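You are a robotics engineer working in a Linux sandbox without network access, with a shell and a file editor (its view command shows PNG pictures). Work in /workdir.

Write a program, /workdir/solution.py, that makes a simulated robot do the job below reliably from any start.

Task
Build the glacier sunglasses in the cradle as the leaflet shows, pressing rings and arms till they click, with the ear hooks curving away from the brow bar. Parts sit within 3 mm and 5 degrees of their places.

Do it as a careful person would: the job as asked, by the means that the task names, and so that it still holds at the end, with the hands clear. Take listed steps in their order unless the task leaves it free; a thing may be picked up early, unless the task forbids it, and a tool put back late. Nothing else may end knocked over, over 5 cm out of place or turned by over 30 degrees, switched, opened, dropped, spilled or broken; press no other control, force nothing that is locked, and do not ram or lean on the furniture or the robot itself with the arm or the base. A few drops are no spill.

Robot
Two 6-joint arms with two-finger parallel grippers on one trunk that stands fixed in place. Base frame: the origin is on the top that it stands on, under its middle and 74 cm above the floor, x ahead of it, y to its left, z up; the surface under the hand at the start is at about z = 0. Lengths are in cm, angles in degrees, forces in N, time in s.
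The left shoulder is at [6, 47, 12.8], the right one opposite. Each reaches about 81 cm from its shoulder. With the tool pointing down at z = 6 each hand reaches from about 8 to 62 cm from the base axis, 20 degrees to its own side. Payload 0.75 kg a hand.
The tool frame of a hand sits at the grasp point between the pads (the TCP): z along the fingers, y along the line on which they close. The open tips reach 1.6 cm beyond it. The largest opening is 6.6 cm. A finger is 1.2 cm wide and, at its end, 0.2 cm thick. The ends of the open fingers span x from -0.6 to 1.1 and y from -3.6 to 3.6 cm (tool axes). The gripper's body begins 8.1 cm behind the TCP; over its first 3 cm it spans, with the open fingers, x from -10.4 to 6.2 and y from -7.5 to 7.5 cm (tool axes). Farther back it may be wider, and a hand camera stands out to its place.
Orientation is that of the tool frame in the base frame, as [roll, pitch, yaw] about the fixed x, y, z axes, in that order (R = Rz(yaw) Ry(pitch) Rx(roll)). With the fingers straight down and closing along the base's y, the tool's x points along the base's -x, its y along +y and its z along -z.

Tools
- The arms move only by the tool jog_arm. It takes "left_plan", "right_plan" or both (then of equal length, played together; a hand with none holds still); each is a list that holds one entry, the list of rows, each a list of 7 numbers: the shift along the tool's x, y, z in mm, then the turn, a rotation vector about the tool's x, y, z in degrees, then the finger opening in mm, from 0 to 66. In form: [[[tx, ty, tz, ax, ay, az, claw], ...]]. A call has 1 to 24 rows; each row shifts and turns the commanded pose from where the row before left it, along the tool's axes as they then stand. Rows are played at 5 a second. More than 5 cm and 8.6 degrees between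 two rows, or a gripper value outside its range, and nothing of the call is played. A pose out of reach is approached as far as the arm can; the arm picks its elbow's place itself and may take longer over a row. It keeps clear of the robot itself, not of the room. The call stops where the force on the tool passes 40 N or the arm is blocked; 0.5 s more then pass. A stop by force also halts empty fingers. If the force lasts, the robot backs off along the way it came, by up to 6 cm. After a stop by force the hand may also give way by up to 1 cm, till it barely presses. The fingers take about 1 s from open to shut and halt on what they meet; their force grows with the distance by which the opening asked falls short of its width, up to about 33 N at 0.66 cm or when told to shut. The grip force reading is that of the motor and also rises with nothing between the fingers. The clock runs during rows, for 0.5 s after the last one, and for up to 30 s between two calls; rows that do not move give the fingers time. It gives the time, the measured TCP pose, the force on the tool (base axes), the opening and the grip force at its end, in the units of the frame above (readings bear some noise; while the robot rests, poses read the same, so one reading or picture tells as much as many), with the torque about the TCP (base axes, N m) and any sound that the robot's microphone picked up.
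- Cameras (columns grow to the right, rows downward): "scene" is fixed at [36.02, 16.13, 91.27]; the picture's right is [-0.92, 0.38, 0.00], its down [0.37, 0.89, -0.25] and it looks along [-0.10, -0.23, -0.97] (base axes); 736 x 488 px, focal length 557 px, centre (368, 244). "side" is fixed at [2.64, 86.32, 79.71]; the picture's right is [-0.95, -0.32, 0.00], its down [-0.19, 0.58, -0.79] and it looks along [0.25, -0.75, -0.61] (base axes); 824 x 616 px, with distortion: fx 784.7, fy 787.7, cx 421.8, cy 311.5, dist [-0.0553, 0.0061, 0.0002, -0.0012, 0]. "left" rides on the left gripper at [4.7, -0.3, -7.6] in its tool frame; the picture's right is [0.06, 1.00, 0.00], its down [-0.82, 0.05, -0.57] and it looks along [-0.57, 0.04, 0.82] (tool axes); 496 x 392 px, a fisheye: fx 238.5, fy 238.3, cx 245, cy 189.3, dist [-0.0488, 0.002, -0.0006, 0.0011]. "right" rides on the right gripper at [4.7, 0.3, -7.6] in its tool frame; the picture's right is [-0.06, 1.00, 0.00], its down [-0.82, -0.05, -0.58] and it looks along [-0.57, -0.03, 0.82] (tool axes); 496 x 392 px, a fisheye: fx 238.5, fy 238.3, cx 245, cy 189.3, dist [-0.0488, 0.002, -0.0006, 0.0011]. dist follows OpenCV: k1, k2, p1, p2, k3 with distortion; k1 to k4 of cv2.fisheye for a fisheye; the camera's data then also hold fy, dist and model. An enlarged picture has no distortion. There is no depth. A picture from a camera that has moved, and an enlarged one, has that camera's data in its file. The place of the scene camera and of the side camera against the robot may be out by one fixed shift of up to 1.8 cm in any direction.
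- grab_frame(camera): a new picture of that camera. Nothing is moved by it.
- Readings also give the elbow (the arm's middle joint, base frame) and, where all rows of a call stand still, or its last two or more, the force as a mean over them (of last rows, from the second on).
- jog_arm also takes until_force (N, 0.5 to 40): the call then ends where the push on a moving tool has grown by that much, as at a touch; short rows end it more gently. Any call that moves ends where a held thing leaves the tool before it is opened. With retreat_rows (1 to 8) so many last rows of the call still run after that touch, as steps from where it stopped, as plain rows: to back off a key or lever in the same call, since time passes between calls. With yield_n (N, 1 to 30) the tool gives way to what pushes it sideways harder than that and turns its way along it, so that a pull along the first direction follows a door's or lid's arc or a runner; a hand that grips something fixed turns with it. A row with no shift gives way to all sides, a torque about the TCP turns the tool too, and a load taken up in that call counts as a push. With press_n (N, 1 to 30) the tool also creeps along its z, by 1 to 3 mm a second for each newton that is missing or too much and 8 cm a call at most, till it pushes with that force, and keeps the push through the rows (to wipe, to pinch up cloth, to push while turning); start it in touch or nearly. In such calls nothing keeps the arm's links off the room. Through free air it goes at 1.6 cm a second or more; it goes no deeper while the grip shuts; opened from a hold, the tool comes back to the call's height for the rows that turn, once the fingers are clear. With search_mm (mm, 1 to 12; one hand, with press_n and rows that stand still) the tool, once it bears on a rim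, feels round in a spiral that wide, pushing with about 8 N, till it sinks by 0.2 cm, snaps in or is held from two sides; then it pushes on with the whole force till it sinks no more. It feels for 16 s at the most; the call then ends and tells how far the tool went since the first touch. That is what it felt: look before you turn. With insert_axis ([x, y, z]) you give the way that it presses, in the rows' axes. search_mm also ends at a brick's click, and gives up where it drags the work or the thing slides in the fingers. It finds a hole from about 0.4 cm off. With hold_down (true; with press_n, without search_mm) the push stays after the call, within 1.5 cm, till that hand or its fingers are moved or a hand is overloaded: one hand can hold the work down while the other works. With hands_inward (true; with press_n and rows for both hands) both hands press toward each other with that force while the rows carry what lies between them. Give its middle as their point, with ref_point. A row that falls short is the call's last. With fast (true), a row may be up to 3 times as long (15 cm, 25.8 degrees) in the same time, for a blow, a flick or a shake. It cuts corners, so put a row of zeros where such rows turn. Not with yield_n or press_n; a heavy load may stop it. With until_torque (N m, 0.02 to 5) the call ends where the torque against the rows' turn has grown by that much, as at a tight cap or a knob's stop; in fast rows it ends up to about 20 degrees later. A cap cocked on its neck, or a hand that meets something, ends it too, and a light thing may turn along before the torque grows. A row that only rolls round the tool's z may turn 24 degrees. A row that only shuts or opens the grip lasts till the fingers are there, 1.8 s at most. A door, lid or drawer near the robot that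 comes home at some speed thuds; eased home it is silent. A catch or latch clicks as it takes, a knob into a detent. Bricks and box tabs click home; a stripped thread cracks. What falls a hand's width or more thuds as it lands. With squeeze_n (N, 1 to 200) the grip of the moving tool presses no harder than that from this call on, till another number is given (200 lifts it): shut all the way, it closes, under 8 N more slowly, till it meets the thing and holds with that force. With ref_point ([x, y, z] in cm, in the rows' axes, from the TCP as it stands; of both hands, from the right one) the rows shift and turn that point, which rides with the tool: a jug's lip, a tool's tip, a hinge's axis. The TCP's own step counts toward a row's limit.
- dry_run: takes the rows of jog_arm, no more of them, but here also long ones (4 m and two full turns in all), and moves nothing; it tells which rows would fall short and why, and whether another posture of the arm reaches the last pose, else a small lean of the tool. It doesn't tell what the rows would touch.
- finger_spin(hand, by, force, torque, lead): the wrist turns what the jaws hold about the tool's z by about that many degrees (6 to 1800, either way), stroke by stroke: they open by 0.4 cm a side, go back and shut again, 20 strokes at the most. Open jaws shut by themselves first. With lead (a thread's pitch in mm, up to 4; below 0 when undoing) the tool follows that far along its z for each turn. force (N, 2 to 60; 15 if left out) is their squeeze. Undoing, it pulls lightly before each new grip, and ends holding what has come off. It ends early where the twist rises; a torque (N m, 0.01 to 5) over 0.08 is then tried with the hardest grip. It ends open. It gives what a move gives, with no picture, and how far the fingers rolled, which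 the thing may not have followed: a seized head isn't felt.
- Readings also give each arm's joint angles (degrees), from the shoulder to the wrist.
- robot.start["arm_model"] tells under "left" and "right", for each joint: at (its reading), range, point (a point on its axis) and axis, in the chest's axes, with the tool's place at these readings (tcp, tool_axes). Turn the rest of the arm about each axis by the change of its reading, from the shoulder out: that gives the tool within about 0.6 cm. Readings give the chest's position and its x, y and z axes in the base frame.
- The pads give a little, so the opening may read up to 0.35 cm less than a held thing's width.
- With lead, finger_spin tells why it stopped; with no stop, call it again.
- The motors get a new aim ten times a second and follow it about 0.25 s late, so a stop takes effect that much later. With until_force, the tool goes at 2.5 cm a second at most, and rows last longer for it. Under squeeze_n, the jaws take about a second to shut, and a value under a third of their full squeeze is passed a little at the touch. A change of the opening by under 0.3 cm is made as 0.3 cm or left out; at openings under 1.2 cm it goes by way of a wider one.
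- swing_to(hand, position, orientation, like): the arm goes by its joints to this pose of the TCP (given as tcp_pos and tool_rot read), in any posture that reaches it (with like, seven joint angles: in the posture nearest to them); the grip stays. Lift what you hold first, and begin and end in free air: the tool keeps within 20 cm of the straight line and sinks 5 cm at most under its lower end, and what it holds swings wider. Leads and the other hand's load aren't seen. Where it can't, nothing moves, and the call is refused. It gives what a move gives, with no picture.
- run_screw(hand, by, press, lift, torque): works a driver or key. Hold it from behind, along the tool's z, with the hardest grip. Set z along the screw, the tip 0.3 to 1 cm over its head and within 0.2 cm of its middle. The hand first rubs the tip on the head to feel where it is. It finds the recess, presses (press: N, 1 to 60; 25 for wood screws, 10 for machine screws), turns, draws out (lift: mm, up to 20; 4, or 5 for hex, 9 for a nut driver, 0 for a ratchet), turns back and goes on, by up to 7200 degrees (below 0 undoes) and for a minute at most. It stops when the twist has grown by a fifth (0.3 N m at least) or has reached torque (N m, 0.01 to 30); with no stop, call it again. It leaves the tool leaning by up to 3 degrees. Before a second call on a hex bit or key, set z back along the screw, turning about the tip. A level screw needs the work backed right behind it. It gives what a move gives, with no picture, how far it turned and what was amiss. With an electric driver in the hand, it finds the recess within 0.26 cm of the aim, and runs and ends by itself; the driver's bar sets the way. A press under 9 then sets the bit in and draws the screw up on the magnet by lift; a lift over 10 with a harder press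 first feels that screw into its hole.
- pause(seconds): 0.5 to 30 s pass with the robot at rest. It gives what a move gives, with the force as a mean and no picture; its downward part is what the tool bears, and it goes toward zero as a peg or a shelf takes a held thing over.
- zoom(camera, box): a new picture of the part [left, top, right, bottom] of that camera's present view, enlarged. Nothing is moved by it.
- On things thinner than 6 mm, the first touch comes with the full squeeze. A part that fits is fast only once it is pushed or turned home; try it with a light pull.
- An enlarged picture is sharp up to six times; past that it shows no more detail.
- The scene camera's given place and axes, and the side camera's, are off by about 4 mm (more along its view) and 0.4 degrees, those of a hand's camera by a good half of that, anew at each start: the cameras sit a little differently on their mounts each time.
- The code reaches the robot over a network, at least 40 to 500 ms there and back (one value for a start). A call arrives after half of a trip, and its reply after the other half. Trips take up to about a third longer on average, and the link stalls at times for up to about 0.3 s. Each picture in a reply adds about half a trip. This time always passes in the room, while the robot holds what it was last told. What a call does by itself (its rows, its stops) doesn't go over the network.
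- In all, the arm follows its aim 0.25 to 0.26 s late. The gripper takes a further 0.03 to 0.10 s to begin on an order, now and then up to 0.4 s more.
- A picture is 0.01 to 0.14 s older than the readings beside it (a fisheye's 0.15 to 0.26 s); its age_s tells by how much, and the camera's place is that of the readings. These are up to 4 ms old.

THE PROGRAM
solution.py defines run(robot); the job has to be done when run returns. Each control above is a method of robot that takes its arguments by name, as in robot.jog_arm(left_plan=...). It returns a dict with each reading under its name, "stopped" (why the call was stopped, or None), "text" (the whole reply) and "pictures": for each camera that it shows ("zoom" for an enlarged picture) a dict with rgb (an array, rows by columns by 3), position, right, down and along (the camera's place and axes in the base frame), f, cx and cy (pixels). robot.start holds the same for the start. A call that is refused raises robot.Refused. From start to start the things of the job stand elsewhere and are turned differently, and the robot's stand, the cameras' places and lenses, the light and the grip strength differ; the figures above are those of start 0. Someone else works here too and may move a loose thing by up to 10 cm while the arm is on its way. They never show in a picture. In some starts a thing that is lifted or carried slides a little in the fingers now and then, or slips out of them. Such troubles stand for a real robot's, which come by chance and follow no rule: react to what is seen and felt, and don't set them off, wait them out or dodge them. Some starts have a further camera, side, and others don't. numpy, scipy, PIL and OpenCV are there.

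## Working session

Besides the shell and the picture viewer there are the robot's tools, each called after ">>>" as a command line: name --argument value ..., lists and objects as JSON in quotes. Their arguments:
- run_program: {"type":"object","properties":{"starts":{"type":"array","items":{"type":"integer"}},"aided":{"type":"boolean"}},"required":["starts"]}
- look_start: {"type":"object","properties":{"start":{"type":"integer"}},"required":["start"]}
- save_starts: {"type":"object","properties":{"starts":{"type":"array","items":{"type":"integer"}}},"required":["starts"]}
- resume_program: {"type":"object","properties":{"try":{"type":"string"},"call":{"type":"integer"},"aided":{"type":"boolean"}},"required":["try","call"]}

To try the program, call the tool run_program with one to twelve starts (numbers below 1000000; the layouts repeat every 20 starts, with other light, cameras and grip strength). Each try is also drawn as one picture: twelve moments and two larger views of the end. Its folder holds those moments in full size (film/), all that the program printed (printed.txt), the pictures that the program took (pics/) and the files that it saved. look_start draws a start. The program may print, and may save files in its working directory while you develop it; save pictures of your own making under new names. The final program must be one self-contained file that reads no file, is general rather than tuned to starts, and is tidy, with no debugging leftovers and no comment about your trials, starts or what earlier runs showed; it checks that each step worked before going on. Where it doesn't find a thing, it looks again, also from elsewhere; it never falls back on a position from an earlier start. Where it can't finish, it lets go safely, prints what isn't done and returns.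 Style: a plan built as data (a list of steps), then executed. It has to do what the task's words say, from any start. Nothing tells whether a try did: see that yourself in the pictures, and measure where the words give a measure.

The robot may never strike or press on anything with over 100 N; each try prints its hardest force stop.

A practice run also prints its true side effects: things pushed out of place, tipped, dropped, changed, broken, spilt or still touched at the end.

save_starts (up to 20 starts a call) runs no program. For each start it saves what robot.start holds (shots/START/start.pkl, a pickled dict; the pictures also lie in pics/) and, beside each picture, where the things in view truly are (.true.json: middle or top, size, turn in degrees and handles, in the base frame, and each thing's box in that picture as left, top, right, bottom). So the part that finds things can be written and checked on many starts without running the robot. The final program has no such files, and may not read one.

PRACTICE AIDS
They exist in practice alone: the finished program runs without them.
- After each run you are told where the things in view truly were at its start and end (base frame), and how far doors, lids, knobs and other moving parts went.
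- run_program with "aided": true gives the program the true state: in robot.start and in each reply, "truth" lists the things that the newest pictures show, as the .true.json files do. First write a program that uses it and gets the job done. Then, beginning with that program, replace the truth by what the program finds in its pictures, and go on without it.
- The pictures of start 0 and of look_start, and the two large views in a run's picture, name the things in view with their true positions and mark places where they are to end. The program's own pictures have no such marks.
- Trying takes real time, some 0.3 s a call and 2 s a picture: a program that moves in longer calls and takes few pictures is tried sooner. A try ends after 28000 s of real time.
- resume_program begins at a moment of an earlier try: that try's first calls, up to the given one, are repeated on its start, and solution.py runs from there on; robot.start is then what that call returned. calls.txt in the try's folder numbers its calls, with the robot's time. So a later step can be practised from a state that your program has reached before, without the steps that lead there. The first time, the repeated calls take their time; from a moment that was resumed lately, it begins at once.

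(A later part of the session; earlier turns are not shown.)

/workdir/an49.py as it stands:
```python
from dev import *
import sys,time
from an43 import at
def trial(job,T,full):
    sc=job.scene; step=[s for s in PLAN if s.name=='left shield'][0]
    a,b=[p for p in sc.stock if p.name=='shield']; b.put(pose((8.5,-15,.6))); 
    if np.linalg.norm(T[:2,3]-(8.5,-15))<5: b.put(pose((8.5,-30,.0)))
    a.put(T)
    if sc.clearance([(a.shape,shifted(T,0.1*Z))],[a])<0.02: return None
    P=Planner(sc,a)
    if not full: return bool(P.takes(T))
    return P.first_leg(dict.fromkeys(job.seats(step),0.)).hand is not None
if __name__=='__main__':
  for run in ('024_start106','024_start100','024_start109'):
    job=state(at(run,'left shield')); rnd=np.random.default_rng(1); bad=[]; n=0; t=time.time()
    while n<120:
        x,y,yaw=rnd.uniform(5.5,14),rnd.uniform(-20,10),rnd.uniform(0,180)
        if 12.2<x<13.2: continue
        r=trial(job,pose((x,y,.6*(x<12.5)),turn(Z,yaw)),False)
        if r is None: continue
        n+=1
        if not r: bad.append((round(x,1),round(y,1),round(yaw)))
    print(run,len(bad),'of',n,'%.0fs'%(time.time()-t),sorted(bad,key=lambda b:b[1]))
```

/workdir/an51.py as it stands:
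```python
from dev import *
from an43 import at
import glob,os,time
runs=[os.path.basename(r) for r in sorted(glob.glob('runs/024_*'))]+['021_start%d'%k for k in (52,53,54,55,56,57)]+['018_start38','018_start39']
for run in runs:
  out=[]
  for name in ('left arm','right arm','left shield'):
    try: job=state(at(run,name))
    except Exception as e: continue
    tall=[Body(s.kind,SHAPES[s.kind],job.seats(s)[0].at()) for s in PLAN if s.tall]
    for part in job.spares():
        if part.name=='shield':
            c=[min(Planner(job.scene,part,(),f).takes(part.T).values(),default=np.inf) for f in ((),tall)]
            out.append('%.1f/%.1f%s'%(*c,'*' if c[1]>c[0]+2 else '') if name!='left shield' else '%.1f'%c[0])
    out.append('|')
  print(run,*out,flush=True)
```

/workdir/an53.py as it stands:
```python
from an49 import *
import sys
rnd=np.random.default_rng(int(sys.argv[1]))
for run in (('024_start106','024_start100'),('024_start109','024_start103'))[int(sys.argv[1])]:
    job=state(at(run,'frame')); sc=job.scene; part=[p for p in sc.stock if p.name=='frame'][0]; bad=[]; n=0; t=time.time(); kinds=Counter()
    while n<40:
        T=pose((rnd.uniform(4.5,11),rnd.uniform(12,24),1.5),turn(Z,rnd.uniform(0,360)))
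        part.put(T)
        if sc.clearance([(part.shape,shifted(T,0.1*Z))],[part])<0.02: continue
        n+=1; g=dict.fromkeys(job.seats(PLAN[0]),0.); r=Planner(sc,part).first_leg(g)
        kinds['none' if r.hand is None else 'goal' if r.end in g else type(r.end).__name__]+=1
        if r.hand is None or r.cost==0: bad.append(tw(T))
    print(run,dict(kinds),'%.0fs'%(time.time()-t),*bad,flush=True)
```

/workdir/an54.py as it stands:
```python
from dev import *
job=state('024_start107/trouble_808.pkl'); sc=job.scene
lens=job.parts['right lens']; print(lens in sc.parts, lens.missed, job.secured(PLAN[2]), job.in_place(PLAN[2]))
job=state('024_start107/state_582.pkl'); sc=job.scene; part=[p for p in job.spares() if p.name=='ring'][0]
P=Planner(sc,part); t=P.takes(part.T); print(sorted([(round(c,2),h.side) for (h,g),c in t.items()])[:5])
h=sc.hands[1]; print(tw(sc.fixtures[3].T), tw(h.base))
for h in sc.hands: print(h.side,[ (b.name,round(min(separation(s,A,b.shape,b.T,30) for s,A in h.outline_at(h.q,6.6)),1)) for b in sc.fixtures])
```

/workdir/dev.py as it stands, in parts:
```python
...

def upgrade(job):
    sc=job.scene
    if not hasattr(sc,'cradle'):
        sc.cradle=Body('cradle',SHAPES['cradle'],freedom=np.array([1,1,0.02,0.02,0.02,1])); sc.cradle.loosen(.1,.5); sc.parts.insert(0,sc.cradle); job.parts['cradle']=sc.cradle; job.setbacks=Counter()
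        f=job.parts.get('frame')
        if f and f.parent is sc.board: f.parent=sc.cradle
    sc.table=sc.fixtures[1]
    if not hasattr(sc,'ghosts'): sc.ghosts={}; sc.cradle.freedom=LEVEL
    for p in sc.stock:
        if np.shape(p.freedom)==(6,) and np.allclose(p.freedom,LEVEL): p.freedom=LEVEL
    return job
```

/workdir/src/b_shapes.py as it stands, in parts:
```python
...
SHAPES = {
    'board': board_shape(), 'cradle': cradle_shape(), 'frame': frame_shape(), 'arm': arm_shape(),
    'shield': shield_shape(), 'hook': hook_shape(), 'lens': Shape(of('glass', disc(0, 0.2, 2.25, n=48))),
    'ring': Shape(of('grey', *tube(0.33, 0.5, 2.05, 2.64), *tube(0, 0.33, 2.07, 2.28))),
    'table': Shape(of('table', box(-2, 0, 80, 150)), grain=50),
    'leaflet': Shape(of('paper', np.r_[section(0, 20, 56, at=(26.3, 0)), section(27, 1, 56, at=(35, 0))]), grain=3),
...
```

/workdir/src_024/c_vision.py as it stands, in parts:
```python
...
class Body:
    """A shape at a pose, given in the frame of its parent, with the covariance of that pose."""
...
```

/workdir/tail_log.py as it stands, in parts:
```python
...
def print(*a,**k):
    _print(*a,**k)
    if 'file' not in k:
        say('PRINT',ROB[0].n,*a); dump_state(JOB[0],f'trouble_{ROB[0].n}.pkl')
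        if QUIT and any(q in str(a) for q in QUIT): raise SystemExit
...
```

```bash
cd /workdir && grep -n "DONE\|####\|search\|examine" /tmp/replay/dev.txt | cut -c1-120; python - <<'EOF'
s=open('/workdir/dev.py').read()
import re
i=s.index('def upgrade'); print(s[i:i+700])
s+='''
_up0=upgrade
def upgrade(job):
    job=_up0(job); sc=job.scene
    if len(sc.fixtures)<4:
        for h in sc.hands: h.stand=Body('stand',None,h.base)
        sc.fixtures.append(Body('mast',SHAPES['mast'],parent=sc.hands[0].stand,matched=False))
    return job
'''
open('/workdir/dev.py','w').write(s)
EOF
python an54.py; (timeout 500 python an53.py 1 > /tmp/o1.txt; timeout 300 python an51.py >> /tmp/o1.txt) & timeout 560 python an43.py; wait; cat /tmp/o1.txt
```

```text
1:#### right ring @582 t=5
36:DONE right ring [0.01 -3.58 0.42 | -0.8 -0.2 1.2] 
37:search@674 shield missed 3
38:examine@674 shield [ 14.57 -12.2    0.56]
44: =examine@693 True [13.42 -11.30 0.59 | 76.4 50.9 43.0] 
45:#### left arm @693 t=1293
def upgrade(job):
    sc=job.scene
    if not hasattr(sc,'cradle'):
        sc.cradle=Body('cradle',SHAPES['cradle'],freedom=np.array([1,1,0.02,0.02,0.02,1])); sc.cradle.loosen(.1,.5); sc.parts.insert(0,sc.cradle); job.parts['cradle']=sc.cradle; job.setbacks=Counter()
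        f=job.parts.get('frame')
        if f and f.parent is sc.board: f.parent=sc.cradle
    sc.table=sc.fixtures[1]
    if not hasattr(sc,'ghosts'): sc.ghosts={}; sc.cradle.freedom=LEVEL
    for p in sc.stock:
        if np.shape(p.freedom)==(6,) and np.allclose(p.freedom,LEVEL): p.freedom=LEVEL
    return job

False 0 True False
[(np.float64(0.0), 'right'), (np.float64(0.0), 'right'), (np.float64(0.0), 'right'), (np.float64(0.0), 'right'), (np.float64(0.0), 'right')]
[-32.29 0.46 0.03 | -0.0 0.1 0.2] [-33.96 0.04 0.01 | -0.1 -0.3 0.2]
left [('board', np.float64(10.9)), ('table', np.float64(15.3)), ('leaflet', np.float64(8.8)), ('mast', np.float64(26.3))]
right [('board', np.float64(4.7)), ('table', np.float64(5.7)), ('leaflet', np.float64(11.3)), ('mast', np.float64(18.5))]
023_start64/state_530.pkl left arm 12.3 left w0.4/75 z1.8 meet nipw0.4/54 z10.6 11s
023_start65/state_685.pkl right arm 13.2 right nipw0.9/90 z6.1 halt [-12.00 -11.75 0.20 | 0.0 127.3 127.3] 9s
023_start71/state_604.pkl right arm 10.3 right nipw0.4/90 z10.3 meet w0.4/52 z4.0 9s
023_start67/state_784.pkl right hook NONE 0s
018_start23/state_836.pkl left shield 4.3 left w0.9/28 z2.2 goal 0s
018_start23/state_836.pkl left shield 12.8 left nipw1.4/90 z0.6 meet w0.9/0 z2.1 5s
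018_start27/state_769.pkl left shield 8.2 right nipw1.4/90 z0.6 meet w0.9/15 z2.1 5s
018_start27/state_769.pkl left shield 1.1 left w0.9/0 z2.1 goal 0s
018_start31/state_855.pkl left shield 7.8 right nipw1.4/90 z0.6 meet w0.9/15 z2.1 5s
018_start31/state_855.pkl left shield 4.6 right w0.9/0 z2.1 halt [-12.00 -6.00 0.00 | 0.0 0.0 180.0] 6s
018_start33/state_792.pkl left shield 8.0 right nipw1.4/90 z0.6 meet w0.9/15 z2.1 5s
018_start33/state_792.pkl left shield 4.9 right w0.9/0 z2.1 halt [-12.00 -6.00 0.00 | 0.0 0.0 180.0] 6s
018_start38/state_984.pkl left shield 1.1 right w0.9/28 z2.2 goal 0s
018_start38/state_984.pkl left shield 9.4 right nipw1.4/102 z0.7 meet w0.9/28 z2.2 6s
018_start39/state_855.pkl left shield 0.6 left w0.9/15 z2.1 goal 0s
018_start39/state_855.pkl left shield 12.2 left nipw1.4/102 z0.7 meet w0.9/52 z2.2 6s
021_start53/state_1110.pkl left shield 7.8 right nipw1.4/90 z0.6 meet w0.9/28 z2.2 5s
021_start53/state_1110.pkl left shield 4.8 right w0.9/0 z2.1 halt [-12.00 -6.00 0.00 | 0.0 0.0 180.0] 7s
024_start109 {'goal': 40} 23s
024_start103 {'goal': 40} 21s
024_start100 0.0/1.2 0.4/0.1 | 0.0/1.2 0.4/0.1 | 1.2 0.1 |
024_start101 3.0/1.8 0.0/0.0 | inf/1.8 0.0/0.0 | 1.7 0.0 |
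024_start102 0.4/0.6 0.0/0.0 | 0.4/0.7 0.0/0.0 | 0.6 0.0 |
024_start103 0.4/0.1 inf/2.6 | 0.4/0.1 2.6/2.6 | 0.1 2.3 |
024_start104 0.2/0.2 0.1/0.1 | 0.1/0.1 0.1/0.1 | 0.1 0.1 |
024_start105 0.1/0.1 0.5/0.0 | 0.1/0.1 0.6/0.0 | 0.1 0.0 |
024_start106 0.5/1.1 0.0/0.0 | 0.4/0.9 0.0/0.0 | 1.0 0.0 |
024_start107
024_start108 0.0/0.1 3.2/1.5 | 0.0/0.1 2.1/0.9 | 0.0 0.9 |
024_start109 0.7/5.5* 0.9/0.7 | 0.6/3.5* 0.9/0.5 | 3.4 0.5 |
024_start110 0.0/0.0 0.3/0.4 | 0.0/0.0 0.3/0.4 | 0.0 0.4 |
024_start111 0.5/0.1 inf/2.0 | 0.5/0.2 inf/2.0 | 0.0 2.0 |
021_start52 0.0/0.5 0.0/0.0 | 0.1/0.5 0.0/0.0 | 0.5 0.0 |
021_start53 2.3/2.3 1.2/0.3 | 2.3/2.3 1.2/0.3 | 2.1 0.3 |
021_start54 0.5/0.1 0.0/0.0 | 0.5/0.0 0.0/0.0 | 0.0 0.0 |
021_start55 0.0/0.0 0.2/0.9 | 0.0/0.0 0.2/0.9 | 0.0 0.9 |
021_start56
021_start57 6.4/0.6 0.0/0.0 | 2.8/0.6 0.0/0.0 | 0.6 0.0 |
018_start38 0.1/0.5 inf/2.5 | 0.3/0.5 inf/2.6 | 0.5 2.6 |
018_start39 1.0/0.0 inf/3.5 | 0.0/0.0 inf/3.4 | 0.1 3.4 |
```

```bash
cd /workdir && ls && wc -l src/*.py
```

```text
D1.json
__pycache__
an1.py
an10.py
an11.py
an12.py
an13.py
an14.py
an15.py
an16.py
an17.py
an18.py
an19.py
an2.py
an20.py
an21.py
an22.py
an23.py
an24.py
an25.py
an26.py
an27.py
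an28.py
an29.py
an3.py
an30.py
an31.py
an32.py
an33.py
an34.py
an35.py
an36.py
an37.py
an4.py
an40.py
an41.py
an42.py
an43.py
an44.py
an45.py
an46.py
an47.py
an48.py
an49.py
an5.py
an50.py
an51.py
an52.py
an53.py
an54.py
an6.py
an7.py
an8.py
an9.py
build.py
cal1.pkl
calib.py
calib2.py
cfg.py
cfg_drop.py
cols.pkl
dev.py
dump.py
e1.py
e2.py
e3.py
e4.py
e5.py
e6.py
e7.py
ed.py
exp1.py
exp2.py
exp_ctrl.py
exp_ctrl2.py
exp_ctrl3.py
fake.py
found.pkl
fv.py
jobs.txt
lib0.py
models_p.py
mont.py
ortho.py
pics
plot.py
poses9.pkl
replay.py
runs
shots
solution.py
src
src_018
src_021
src_023
src_024
start0
t1.py
t2.py
tail_dev.py
tail_log.py
trace.py
undefined.py
x1.py
x2.py
x3.py
x_trouble.py
   216 src/a_geometry.py
   106 src/b_shapes.py
   262 src/c_vision.py
    85 src/d_chain.py
   163 src/e_hand.py
   141 src/f_scene.py
   207 src/g_motion.py
   262 src/h_grasps.py
   278 src/i_finder.py
   306 src/j_skills.py
   273 src/k_plan.py
    93 src/kin0.py
  2392 total
```

```bash
cd /workdir && grep -n "mast\|\.stand" src/*.py
```

```text
src/b_shapes.py:84:def mast_shape():
src/b_shapes.py:97:    'forearm': Shape(of('finger', box(-33, 0, 6, 6)), grain=2), 'mast': mast_shape(),
src/e_hand.py:40:        self.tool, self.stand = Body('tool'), Body('stand')
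src/e_hand.py:86:        self.tool.local, self.stand.local = self.true_pose(q), self.base
src/f_scene.py:26:                         Body('mast', SHAPES['mast'], parent=self.hands[0].stand, matched=False)]
```

```bash
cd /workdir && cat src/a_geometry.py src/b_shapes.py src/d_chain.py
```

```text
import itertools
import re
from collections import Counter
from dataclasses import dataclass, field, replace

import cv2
import numpy as np
from scipy.linalg import block_diag
from scipy.spatial import ConvexHull
from scipy.spatial.transform import Rotation

# ---------------------------------------------------------------------------
# Poses (4 x 4 matrices; lengths in cm)
# ---------------------------------------------------------------------------

X, Y, Z = np.eye(3)
LEVEL = np.array([1, 1, 1e-3, 1e-3, 1e-3, 1])    # the freedom of a thing that lies on a level top


def pose(p=(0, 0, 0), R=None):
    T = np.eye(4)
    T[:3, 3] = p
    if R is not None:
        T[:3, :3] = R
    return T


def inv(T):
    return pose(-T[:3, :3].T @ T[:3, 3], T[:3, :3].T)


def apply(T, P):
    return np.asarray(P, float) @ T[:3, :3].T + T[:3, 3]


def rot(v):
    return cv2.Rodrigues(np.array(v, float))[0]


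def rotvec(R):
    v = np.array([R[2, 1] - R[1, 2], R[0, 2] - R[2, 0], R[1, 0] - R[0, 1]]) / 2
    sine, cosine = np.sqrt(v @ v), (R[0, 0] + R[1, 1] + R[2, 2] - 1) / 2
    if cosine < -0.99:
        return Rotation.from_matrix(R).as_rotvec()
    return v * np.arctan2(sine, cosine) / max(sine, 1e-12)


def turn(axis, degrees):
    return rot(np.radians(degrees) * np.asarray(axis, float))


def twist(d):
    """The pose that shifts by d[:3] and turns by the rotation vector d[3:]."""
    return pose(d[:3], rot(d[3:]))


def untwist(T):
    return np.r_[T[:3, 3], rotvec(T[:3, :3])]


def levelled(T):
    """What is left of a pose if it can only slide and turn on the level."""
    return twist(untwist(T) * LEVEL)


def adjoint(T):
    """The matrix that takes a small twist in the frame T to the frame that T is given in."""
    R = T[:3, :3]
    return np.block([[R, np.cross(T[:3, 3], R.T).T], [np.zeros((3, 3)), R]])


def shifted(T, d):
    return pose(d) @ T


def unit(v):
    v = np.asarray(v, float)
    return v / np.maximum(np.linalg.norm(v, axis=-1, keepdims=True), 1e-12)


def nearest_rotation(M):
    u, _, v = np.linalg.svd(M)
    return u @ v


def angle_between(a, b):
    return np.degrees(np.arccos(np.clip(unit(a) @ unit(b), -1, 1)))


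def swing(axis, a, b):
    """The angle (radians) about an axis that brings the vector a nearest to b."""
    return np.arctan2(np.linalg.det([axis, a, b]), a @ b - (axis @ a) * (axis @ b))


def gap(A, B):
    """Distance (cm) and angle (degrees) between two poses."""
    d = untwist(inv(A) @ B)
    return np.linalg.norm(d[:3]), np.degrees(np.linalg.norm(d[3:]))


def blend(A, B, s):
    return pose(A[:3, 3] + s * (B[:3, 3] - A[:3, 3]),
                rot(s * rotvec(B[:3, :3] @ A[:3, :3].T)) @ A[:3, :3])


def line(A, B, stride):
    """Poses from A to B, at most stride (cm) and 2.5 times as many degrees apart."""
    distance, angle = gap(A, B)
    n = max(1, int(np.ceil(max(distance, 0.4 * angle) / stride)))
    return [blend(A, B, (k + 1) / n) for k in range(n)]


def tool_axes(yaw, tilt=0.0):
    """Fingers down, then leaning by tilt toward the compass direction yaw."""
    return turn(Z, yaw) @ turn(Y, -tilt) @ np.diag([-1.0, 1.0, -1.0])


# ---------------------------------------------------------------------------
# Shapes: unions of convex pieces
# ---------------------------------------------------------------------------

class Shape:
    """A rigid shape made of convex pieces, each given as (corner points, material)."""

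    def __init__(self, pieces, grain=0.2):
        self.corners = np.vstack([v for v, _ in pieces])
        self.material = np.array([MATERIALS.index(m) for _, m in pieces])
        self.low = np.array([v.min(0) for v, _ in pieces])
        self.high = np.array([v.max(0) for v, _ in pieces])
        self.centre = (self.low + self.high) / 2
        self.radius = np.array([np.linalg.norm(v - c, axis=1).max()
                                for (v, _), c in zip(pieces, self.centre)])
        planes, edges, normals, first = [], [], [], 0
        for k, (v, _) in enumerate(pieces):
            hull = ConvexHull(v)
            eq = hull.equations
            planes.append(eq[np.unique(eq.round(5) + 0.0, axis=0, return_index=True)[1]])
            for i, (face, neighbours) in enumerate(zip(hull.simplices, hull.neighbors)):
                for n, j in enumerate(neighbours):
                    if j > i and eq[i, :3] @ eq[j, :3] < 0.99995:
                        edges.append([*(np.delete(face, n) + first), k])
                        normals.append([eq[i, :3], eq[j, :3]])
            first += len(v)
        most = max(map(len, planes))
        self.planes = np.array([np.resize(p, (most, 4)) for p in planes])
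        self.edges, self.normals = np.array(edges), np.array(normals)
        self.middle = (self.corners.min(0) + self.corners.max(0)) / 2
        self.half = np.ptp(self.corners, axis=0) / 2
        lines = [np.linspace(a, b, 2 + int(np.linalg.norm(b - a) / grain))
                 for a, b in self.corners[self.edges[:, :2]]]
        points = np.vstack([self.corners] + lines)
        self.points = points[np.unique((points / grain).round(), axis=0, return_index=True)[1]]

    def cast(self, eye, rays):
        """Distance to the first hit of each ray, and the piece that is hit."""
        to = self.centre - eye
        along = rays @ to.T
        near = (to ** 2).sum(1) - along ** 2 < self.radius ** 2
        ray, piece = np.nonzero(near & (along > -self.radius))
        planes = self.planes[piece]
        slope = np.einsum('nkj,nj->nk', planes[..., :3], rays[ray])
        slope[np.abs(slope) < 1e-12] = 1e-12
        t = -(planes[..., :3] @ eye + planes[..., 3]) / slope
        enter = np.where(slope < 0, t, -np.inf).max(1, initial=-np.inf)
        hit = (enter < np.where(slope > 0, t, np.inf).min(1, initial=np.inf)) & (enter > 0)
        order = np.flatnonzero(hit)[np.argsort(-enter[hit])]
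        depth, which = np.full(len(rays), np.inf), np.zeros(len(rays), int)
        depth[ray[order]], which[ray[order]] = enter[order], piece[order]
        return depth, which

    def distance(self, P, within=3.0):
        """Rough distance of each point from the shape, negative inside, at most within."""
        out = np.full(len(P), float(within))
        near = np.flatnonzero((np.abs(P - self.middle) < self.half + within).all(1))
        if len(near):
            outside = (np.maximum(P[near, None] - self.high, self.low - P[near, None])).max(2)
            point, piece = np.nonzero(outside < within)
            planes = self.planes[piece]
            d = np.einsum('nkj,nj->nk', planes[..., :3], P[near[point]]) + planes[..., 3]
            np.minimum.at(out, near[point], np.maximum(d.max(1), outside[point, piece]))
        return out

    def outline(self, eye):
        """Edges that part a face turned toward the eye from one turned away."""
        facing = np.einsum('nkj,nj->nk', self.normals, eye - self.corners[self.edges[:, 0]]) > 0
        return self.edges[facing[:, 0] != facing[:, 1]]


def section(z, wide_x, wide_y, corner=0.0, at=(0, 0)):
    """A level rectangle, with rounded corners if a corner radius is given."""
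    arc = [(0, 0)] if corner == 0 else [(0, 1), (0.293, 0.293), (1, 0)]
    return np.array([(at[0] + sx * (wide_x / 2 - a * corner), at[1] + sy * (wide_y / 2 - b * corner), z)
                     for sx in (-1, 1) for sy in (-1, 1) for a, b in arc])


def box(z0, z1, wide_x, wide_y, corner=0.0, at=(0, 0)):
    return np.vstack([section(z, wide_x, wide_y, corner, at) for z in (z0, z1)])


def circle(z, radius, at=(0, 0), n=40):
    a = np.arange(n) * 2 * np.pi / n
    radius *= 1 + (np.pi / n) ** 2 / 3
    return np.c_[at[0] + radius * np.cos(a), at[1] + radius * np.sin(a), np.full(n, z)]


def disc(z0, z1, radius, at=(0, 0), n=40):
    return np.vstack([circle(z, radius, at, n) for z in (z0, z1)])


def tube(z0, z1, inner, outer, at=(0, 0), n=36):
    rims = np.array([circle(z, r, at, n) for z in (z0, z1) for r in (inner, outer)])
    return [np.vstack([rims[:, i - 1], rims[:, i]]) for i in range(n)]


def of(material, *pieces):
    return [(np.asarray(p, float), material) for p in pieces]
# ---------------------------------------------------------------------------
# What the things look like. The world's frame is fixed to the board, under the cradle's middle,
# with x toward the brow bar's side; each part's frame is upright when it is built in.
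# ---------------------------------------------------------------------------

COLOURS = {'room': (140, 134, 120), 'table': (146, 136, 118), 'wood': (150, 115, 72), 'mat': (188, 182, 164),
           'steel': (75, 73, 68), 'yellow': (158, 122, 20), 'glass': (12, 11, 9), 'grey': (54, 50, 45),
           'brown': (58, 30, 12), 'red': (105, 24, 15), 'finger': (25, 23, 20), 'paper': (170, 160, 143),
           'chrome': (75, 73, 68)}
SHADE = {'steel': 0.35, 'chrome': 0.35, 'mat': 0.15, 'glass': 0.4, 'room': 0.4, 'paper': 0.2, 'table': 0.25}
MATERIALS = list(COLOURS)
BOTH = (1, -1)

BOARD_TOP, MAT_TOP = 0.6, 2.6
RIM_Y, RIM_TOP, LIP_TOP = 3.6, 0.6, 0.2
SOCKET_X, SOCKET_Y, SOCKET_TOP = 0.8, 7.05, 1.2
ARM_LENGTH, TENON, HOOK_DEPTH = 11.5, 0.78, 1.88
FINGERTIP = 1.6


def board_shape():
    return Shape(
        of('wood', box(0, BOARD_TOP, 20, 54, at=(2.5, 0)),
           *[box(BOARD_TOP, 3.1, 2.0, 1.6, 0.1, (9.7, 3 * s)) for s in BOTH],
           *[disc(BOARD_TOP, 1.6, 2.2, (-2, y), 20) for y in (-13.5, -22.5)],
           *[box(BOARD_TOP, 1.4, 0.8, 0.6, at=(9.1, y)) for y in (-20, -24.5)],
           *[box(BOARD_TOP, 1.9, 0.8, 0.35, at=(8.5, y)) for y in (-10, -15)],
           *[box(BOARD_TOP, 1.5, 6.6, 0.7, at=(8.5, y)) for y in (13, 20)])
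        + of('steel', *[disc(BOARD_TOP, 1.8, 1.4, (-2, y), 20) for y in (12.5, 21.5)]), grain=0.3)


def cradle_shape():
    block = np.vstack([section(BOARD_TOP, 9, 18, 0.2), section(2.3, 9, 18, 0.2),
                       section(2.44, 8.88, 17.88, 0.14), section(2.5, 8.6, 17.6)])
    pins = [np.vstack([disc(MAT_TOP, 2.95, 0.3, at, 12), circle(3.2, 0.15, at, 12)])
            for at in itertools.product((2.45, -2.45), (5.52, -5.52))]
    return Shape(of('mat', box(2.5, MAT_TOP, 8, 17)) + of('chrome', block) + of('steel', *pins), grain=0.3)


def frame_shape():
    pieces = [box(0, 0.5, 0.66, 2.2, at=(0.74, 0)), box(0, 0.33, 0.28, 4.4, at=(2.31, 0))]
    for s in BOTH:
        pieces += tube(LIP_TOP, RIM_TOP - 0.04, 2.35, 2.75, (0, s * RIM_Y))
        pieces += tube(0, LIP_TOP, 2.08, 2.74, (0, s * RIM_Y))
        pieces += [box(0, SOCKET_TOP, 1.5, 1.0, 0.19, (SOCKET_X, s * SOCKET_Y)),
                   box(0.1, 0.6, 0.8, 0.5, at=(SOCKET_X, s * 6.35))]
    return Shape(of('yellow', *pieces))


def arm_shape():
    blade = np.vstack([box(TENON, 8.59, 0.89, 0.4, 0.08), section(9.37, 0.43, 0.23, 0.06)])
    tip = np.vstack([box(9.37, ARM_LENGTH - 0.15, 0.4, 0.2, 0.04), section(ARM_LENGTH, 0.22, 0.08)])
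    return Shape(of('yellow', blade) + of('steel', tip, box(0, TENON, 0.6, 0.3, 0.04)))


def shield_shape():
    wings = [(s * x, y, z) for s in BOTH for y in (0.11, -0.11) for x, z in ((2.25, 0), (1.97, 1.15), (0.7, 2.8))]
    return Shape(of('brown', box(0, 3.0, 1.39, 0.9, 0.17), wings))


def hook_shape():
    bend = [circle(0, 0.33 - 0.1 * a / 90, n=10) @ turn(Y, -a).T + (-2.19, 0, 1.98) + 2.19 * turn(Y, -a) @ X
            for a in range(0, 91, 15)]
    return Shape(of('red', box(0, 2.14, 0.86, 0.65, 0.17), *map(np.vstack, zip(bend, bend[1:]))))


def finger_shape(side):
    """A finger in the tool's frame, with its pad at y = 0."""
    wedge = [(x, y, FINGERTIP) for x in (-0.45, 0.6) for y in (0, 0.15)]
    wedge += [(1.72, 0.52, -3.9), (1.72, 2.38, -3.9)] + [(x, y, -5.8) for x in (-2.82, 1.6) for y in (0.69, 2.54)]
    knuckle = [(x, y, z) for y in (0.6, 2.56)
               for x, z in ((1.6, -3.9), (2.35, -4.45), (2.6, -5.1), (2.4, -5.7), (1.8, -6.15), (0, -5))]
    root = box(-8.1, -5.7, 4.7, 1.9, at=(-0.48, 1.62))
    return Shape(of('finger', *[np.array(p) * (1, side, 1) for p in (wedge, knuckle, root)]), grain=0.3)


def palm_shape():
    """The gripper's body with its rail, its cameras and the wrist."""
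    return Shape(of('finger', box(-11.2, -8.1, 5.6, 15, at=(-0.4, 0)), box(-10.5, -7.5, 4, 2.8, at=(4.3, 0)),
                    box(-13.5, -8.1, 5.5, 5, at=(-8.2, 0)), box(-14, -10.5, 7, 4, at=(-4.5, 0)),
                    box(-23, -11, 6.5, 7.5)), grain=0.8)


def mast_shape():
    """The robot's trunk, in the base frame: a round foot and a pole that leans back."""
    return Shape(of('finger', disc(0, 5, 5.3, n=12), disc(5, 13, 4, n=12),
                    np.vstack([circle(10, 2, (0.5, 0), 8), circle(70, 2, (-19, 0), 8)])), grain=1)


SHAPES = {
    'board': board_shape(), 'cradle': cradle_shape(), 'frame': frame_shape(), 'arm': arm_shape(),
    'shield': shield_shape(), 'hook': hook_shape(), 'lens': Shape(of('glass', disc(0, 0.2, 2.25, n=48))),
    'ring': Shape(of('grey', *tube(0.33, 0.5, 2.05, 2.64), *tube(0, 0.33, 2.07, 2.28))),
    'table': Shape(of('table', box(-2, 0, 80, 150)), grain=50),
    'leaflet': Shape(of('paper', np.r_[section(0, 20, 56, at=(26.3, 0)), section(27, 1, 56, at=(35, 0))]), grain=3),
    'finger+': finger_shape(1), 'finger-': finger_shape(-1), 'palm': palm_shape(),
    'forearm': Shape(of('finger', box(-33, 0, 6, 6)), grain=2), 'mast': mast_shape(),
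}

UPRIGHT, FLAT, OVERTURNED = np.eye(3), turn(X, 90), turn(X, 180)
# The ways in which each part can come to rest, the usual one first.
RESTS = {'frame': [UPRIGHT, OVERTURNED], 'lens': [UPRIGHT], 'ring': [UPRIGHT, OVERTURNED],
         'arm': [UPRIGHT, FLAT, turn(Y, 90)], 'shield': [UPRIGHT, FLAT, OVERTURNED], 'hook': [UPRIGHT, FLAT, FLAT.T]}
# The board's stands for parts: where a part sits on each, and how far it has to be lifted off.
STANDS = {'lens': [((-2, y, 1.8), 0.0) for y in (12.5, 21.5)], 'ring': [((-2, y, 1.6), 0.4) for y in (-13.5, -22.5)],
          'arm': [((9.7, y, BOARD_TOP), 2.5) for y in (3, -3)], 'hook': [((9.12, y, 1.45), 1.0) for y in (-20, -24.5)]}
# ---------------------------------------------------------------------------
# Kinematics of one arm
# ---------------------------------------------------------------------------

JOINTS = [0, 1, 3, 4, 5, 6]    # waist, shoulder, elbow, forearm roll, wrist pitch, wrist roll


class Chain:
    """Joint angles (radians) to the tool's pose in the base frame, and back."""

    def __init__(self, start, side):
        model, chest = start['arm_model'][side], np.array(start['chest position'])
        self.zero = np.radians(model['at'])[JOINTS]
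        self.limits = np.radians(model['range'])[JOINTS]
        self.points = np.array(model['point'])[JOINTS] + chest
        self.axes = unit(np.array(model['axis'])[JOINTS])
        self.tool = pose(np.array(model['tcp']) + chest, nearest_rotation(np.array(model['tool_axes']).T))
        self.wrist = apply(inv(self.tool), self.points[4])
        self.span = sum(np.linalg.norm(self.points[a] - self.points[b]) for a, b in ((1, 2), (2, 4)))

    def links(self, q):
        """How far each link has moved from where the model gives it."""
        T, moved = pose(), []
        for point, axis, angle in zip(self.points, self.axes, q - self.zero):
            R = rot(axis * angle)
            T = T @ pose(point - R @ point, R)
            moved.append(T)
        return np.array(moved)

    def forward(self, q):
        return self.links(q)[-1] @ self.tool

    def jacobian(self, q):
        """The tool's pose, and its shift and turn (base axes) for each joint."""
        links = self.links(q)
        T = links[-1] @ self.tool
        axes = np.einsum('nij,nj->ni', links[:, :3, :3], self.axes)
        points = np.einsum('nij,nj->ni', links[:, :3, :3], self.points) + links[:, :3, 3]
        return T, np.hstack([np.cross(axes, T[:3, 3] - points), axes]).T

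    def forearm(self, q):
        """A frame at the wrist whose z points away from the elbow."""
        link = self.links(q)[2]
        along, across = unit(self.points[4] - self.points[2]), self.axes[2]
        return link @ pose(self.points[4], np.column_stack([across, np.cross(along, across), along]))

    def guess(self, T):
        """Joint angles with the elbow up and the wrist bent down, as they would be if the axes met exactly."""
        shoulder, elbow, wrist = self.points[[1, 2, 4]]
        upper, fore, reach = elbow - shoulder, wrist - elbow, apply(T, self.wrist) - shoulder
        cosine = (reach @ reach - upper @ upper - fore @ fore) / np.sqrt(4 * (upper @ upper) * (fore @ fore))
        change, R = np.zeros(6), np.eye(3)
        change[2] = np.arccos(np.clip(cosine, -1, 1)) - swing(self.axes[2], upper, fore)
        bent = upper + rot(change[2] * self.axes[2]) @ fore
        across, along = self.tool[:3, 0], self.tool[:3, 2]
        for k, rest, goal in ((0, wrist - shoulder, reach), (1, bent, reach), (2, None, None),
                              (3, along, T[:3, 2]), (4, along, T[:3, 2]), (5, across, T[:3, 0])):
            if rest is not None:
                change[k] = swing(self.axes[k], rest, R.T @ goal)
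            R = R @ rot(change[k] * self.axes[k])
        return (self.zero + change + np.pi) % (2 * np.pi) - np.pi

    def inverse(self, T, near=None):
        """The joint angles for a pose; None if there are none."""
        if np.linalg.norm(apply(T, self.wrist) - self.points[1]) > self.span - 0.1:
            return None
        q = self.guess(T) if near is None else near.copy()
        for _ in range(30):
            F, J = self.jacobian(q)
            miss = np.r_[T[:3, 3] - F[:3, 3], rotvec(T[:3, :3] @ F[:3, :3].T)]
            step = np.linalg.solve(J.T @ J + 1e-6 * np.eye(6), J.T @ miss)
            q += step * 0.5 / max(0.5, np.abs(step).max())
            if np.abs(step).max() < 3e-4:
                return q
        return None

    def strain(self, q):
        """How awkward a posture is: 0 at ease, infinite near a limit, stretched out or leaning far back."""
        if q is None:
            return np.inf
        room = np.degrees(np.minimum(q - self.limits[:, 0], self.limits[:, 1] - q))
        _, shoulder, elbow, roll, pitch, _ = np.degrees(q)
        if room.min() < 7 or shoulder < -42 or elbow < 21 or pitch < 14 or abs(roll) > 135:
            return np.inf
        return (max(0, 45 - elbow) / 10) ** 2 + (max(0, 35 - pitch) / 15) ** 2 + (roll / 110) ** 2
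```

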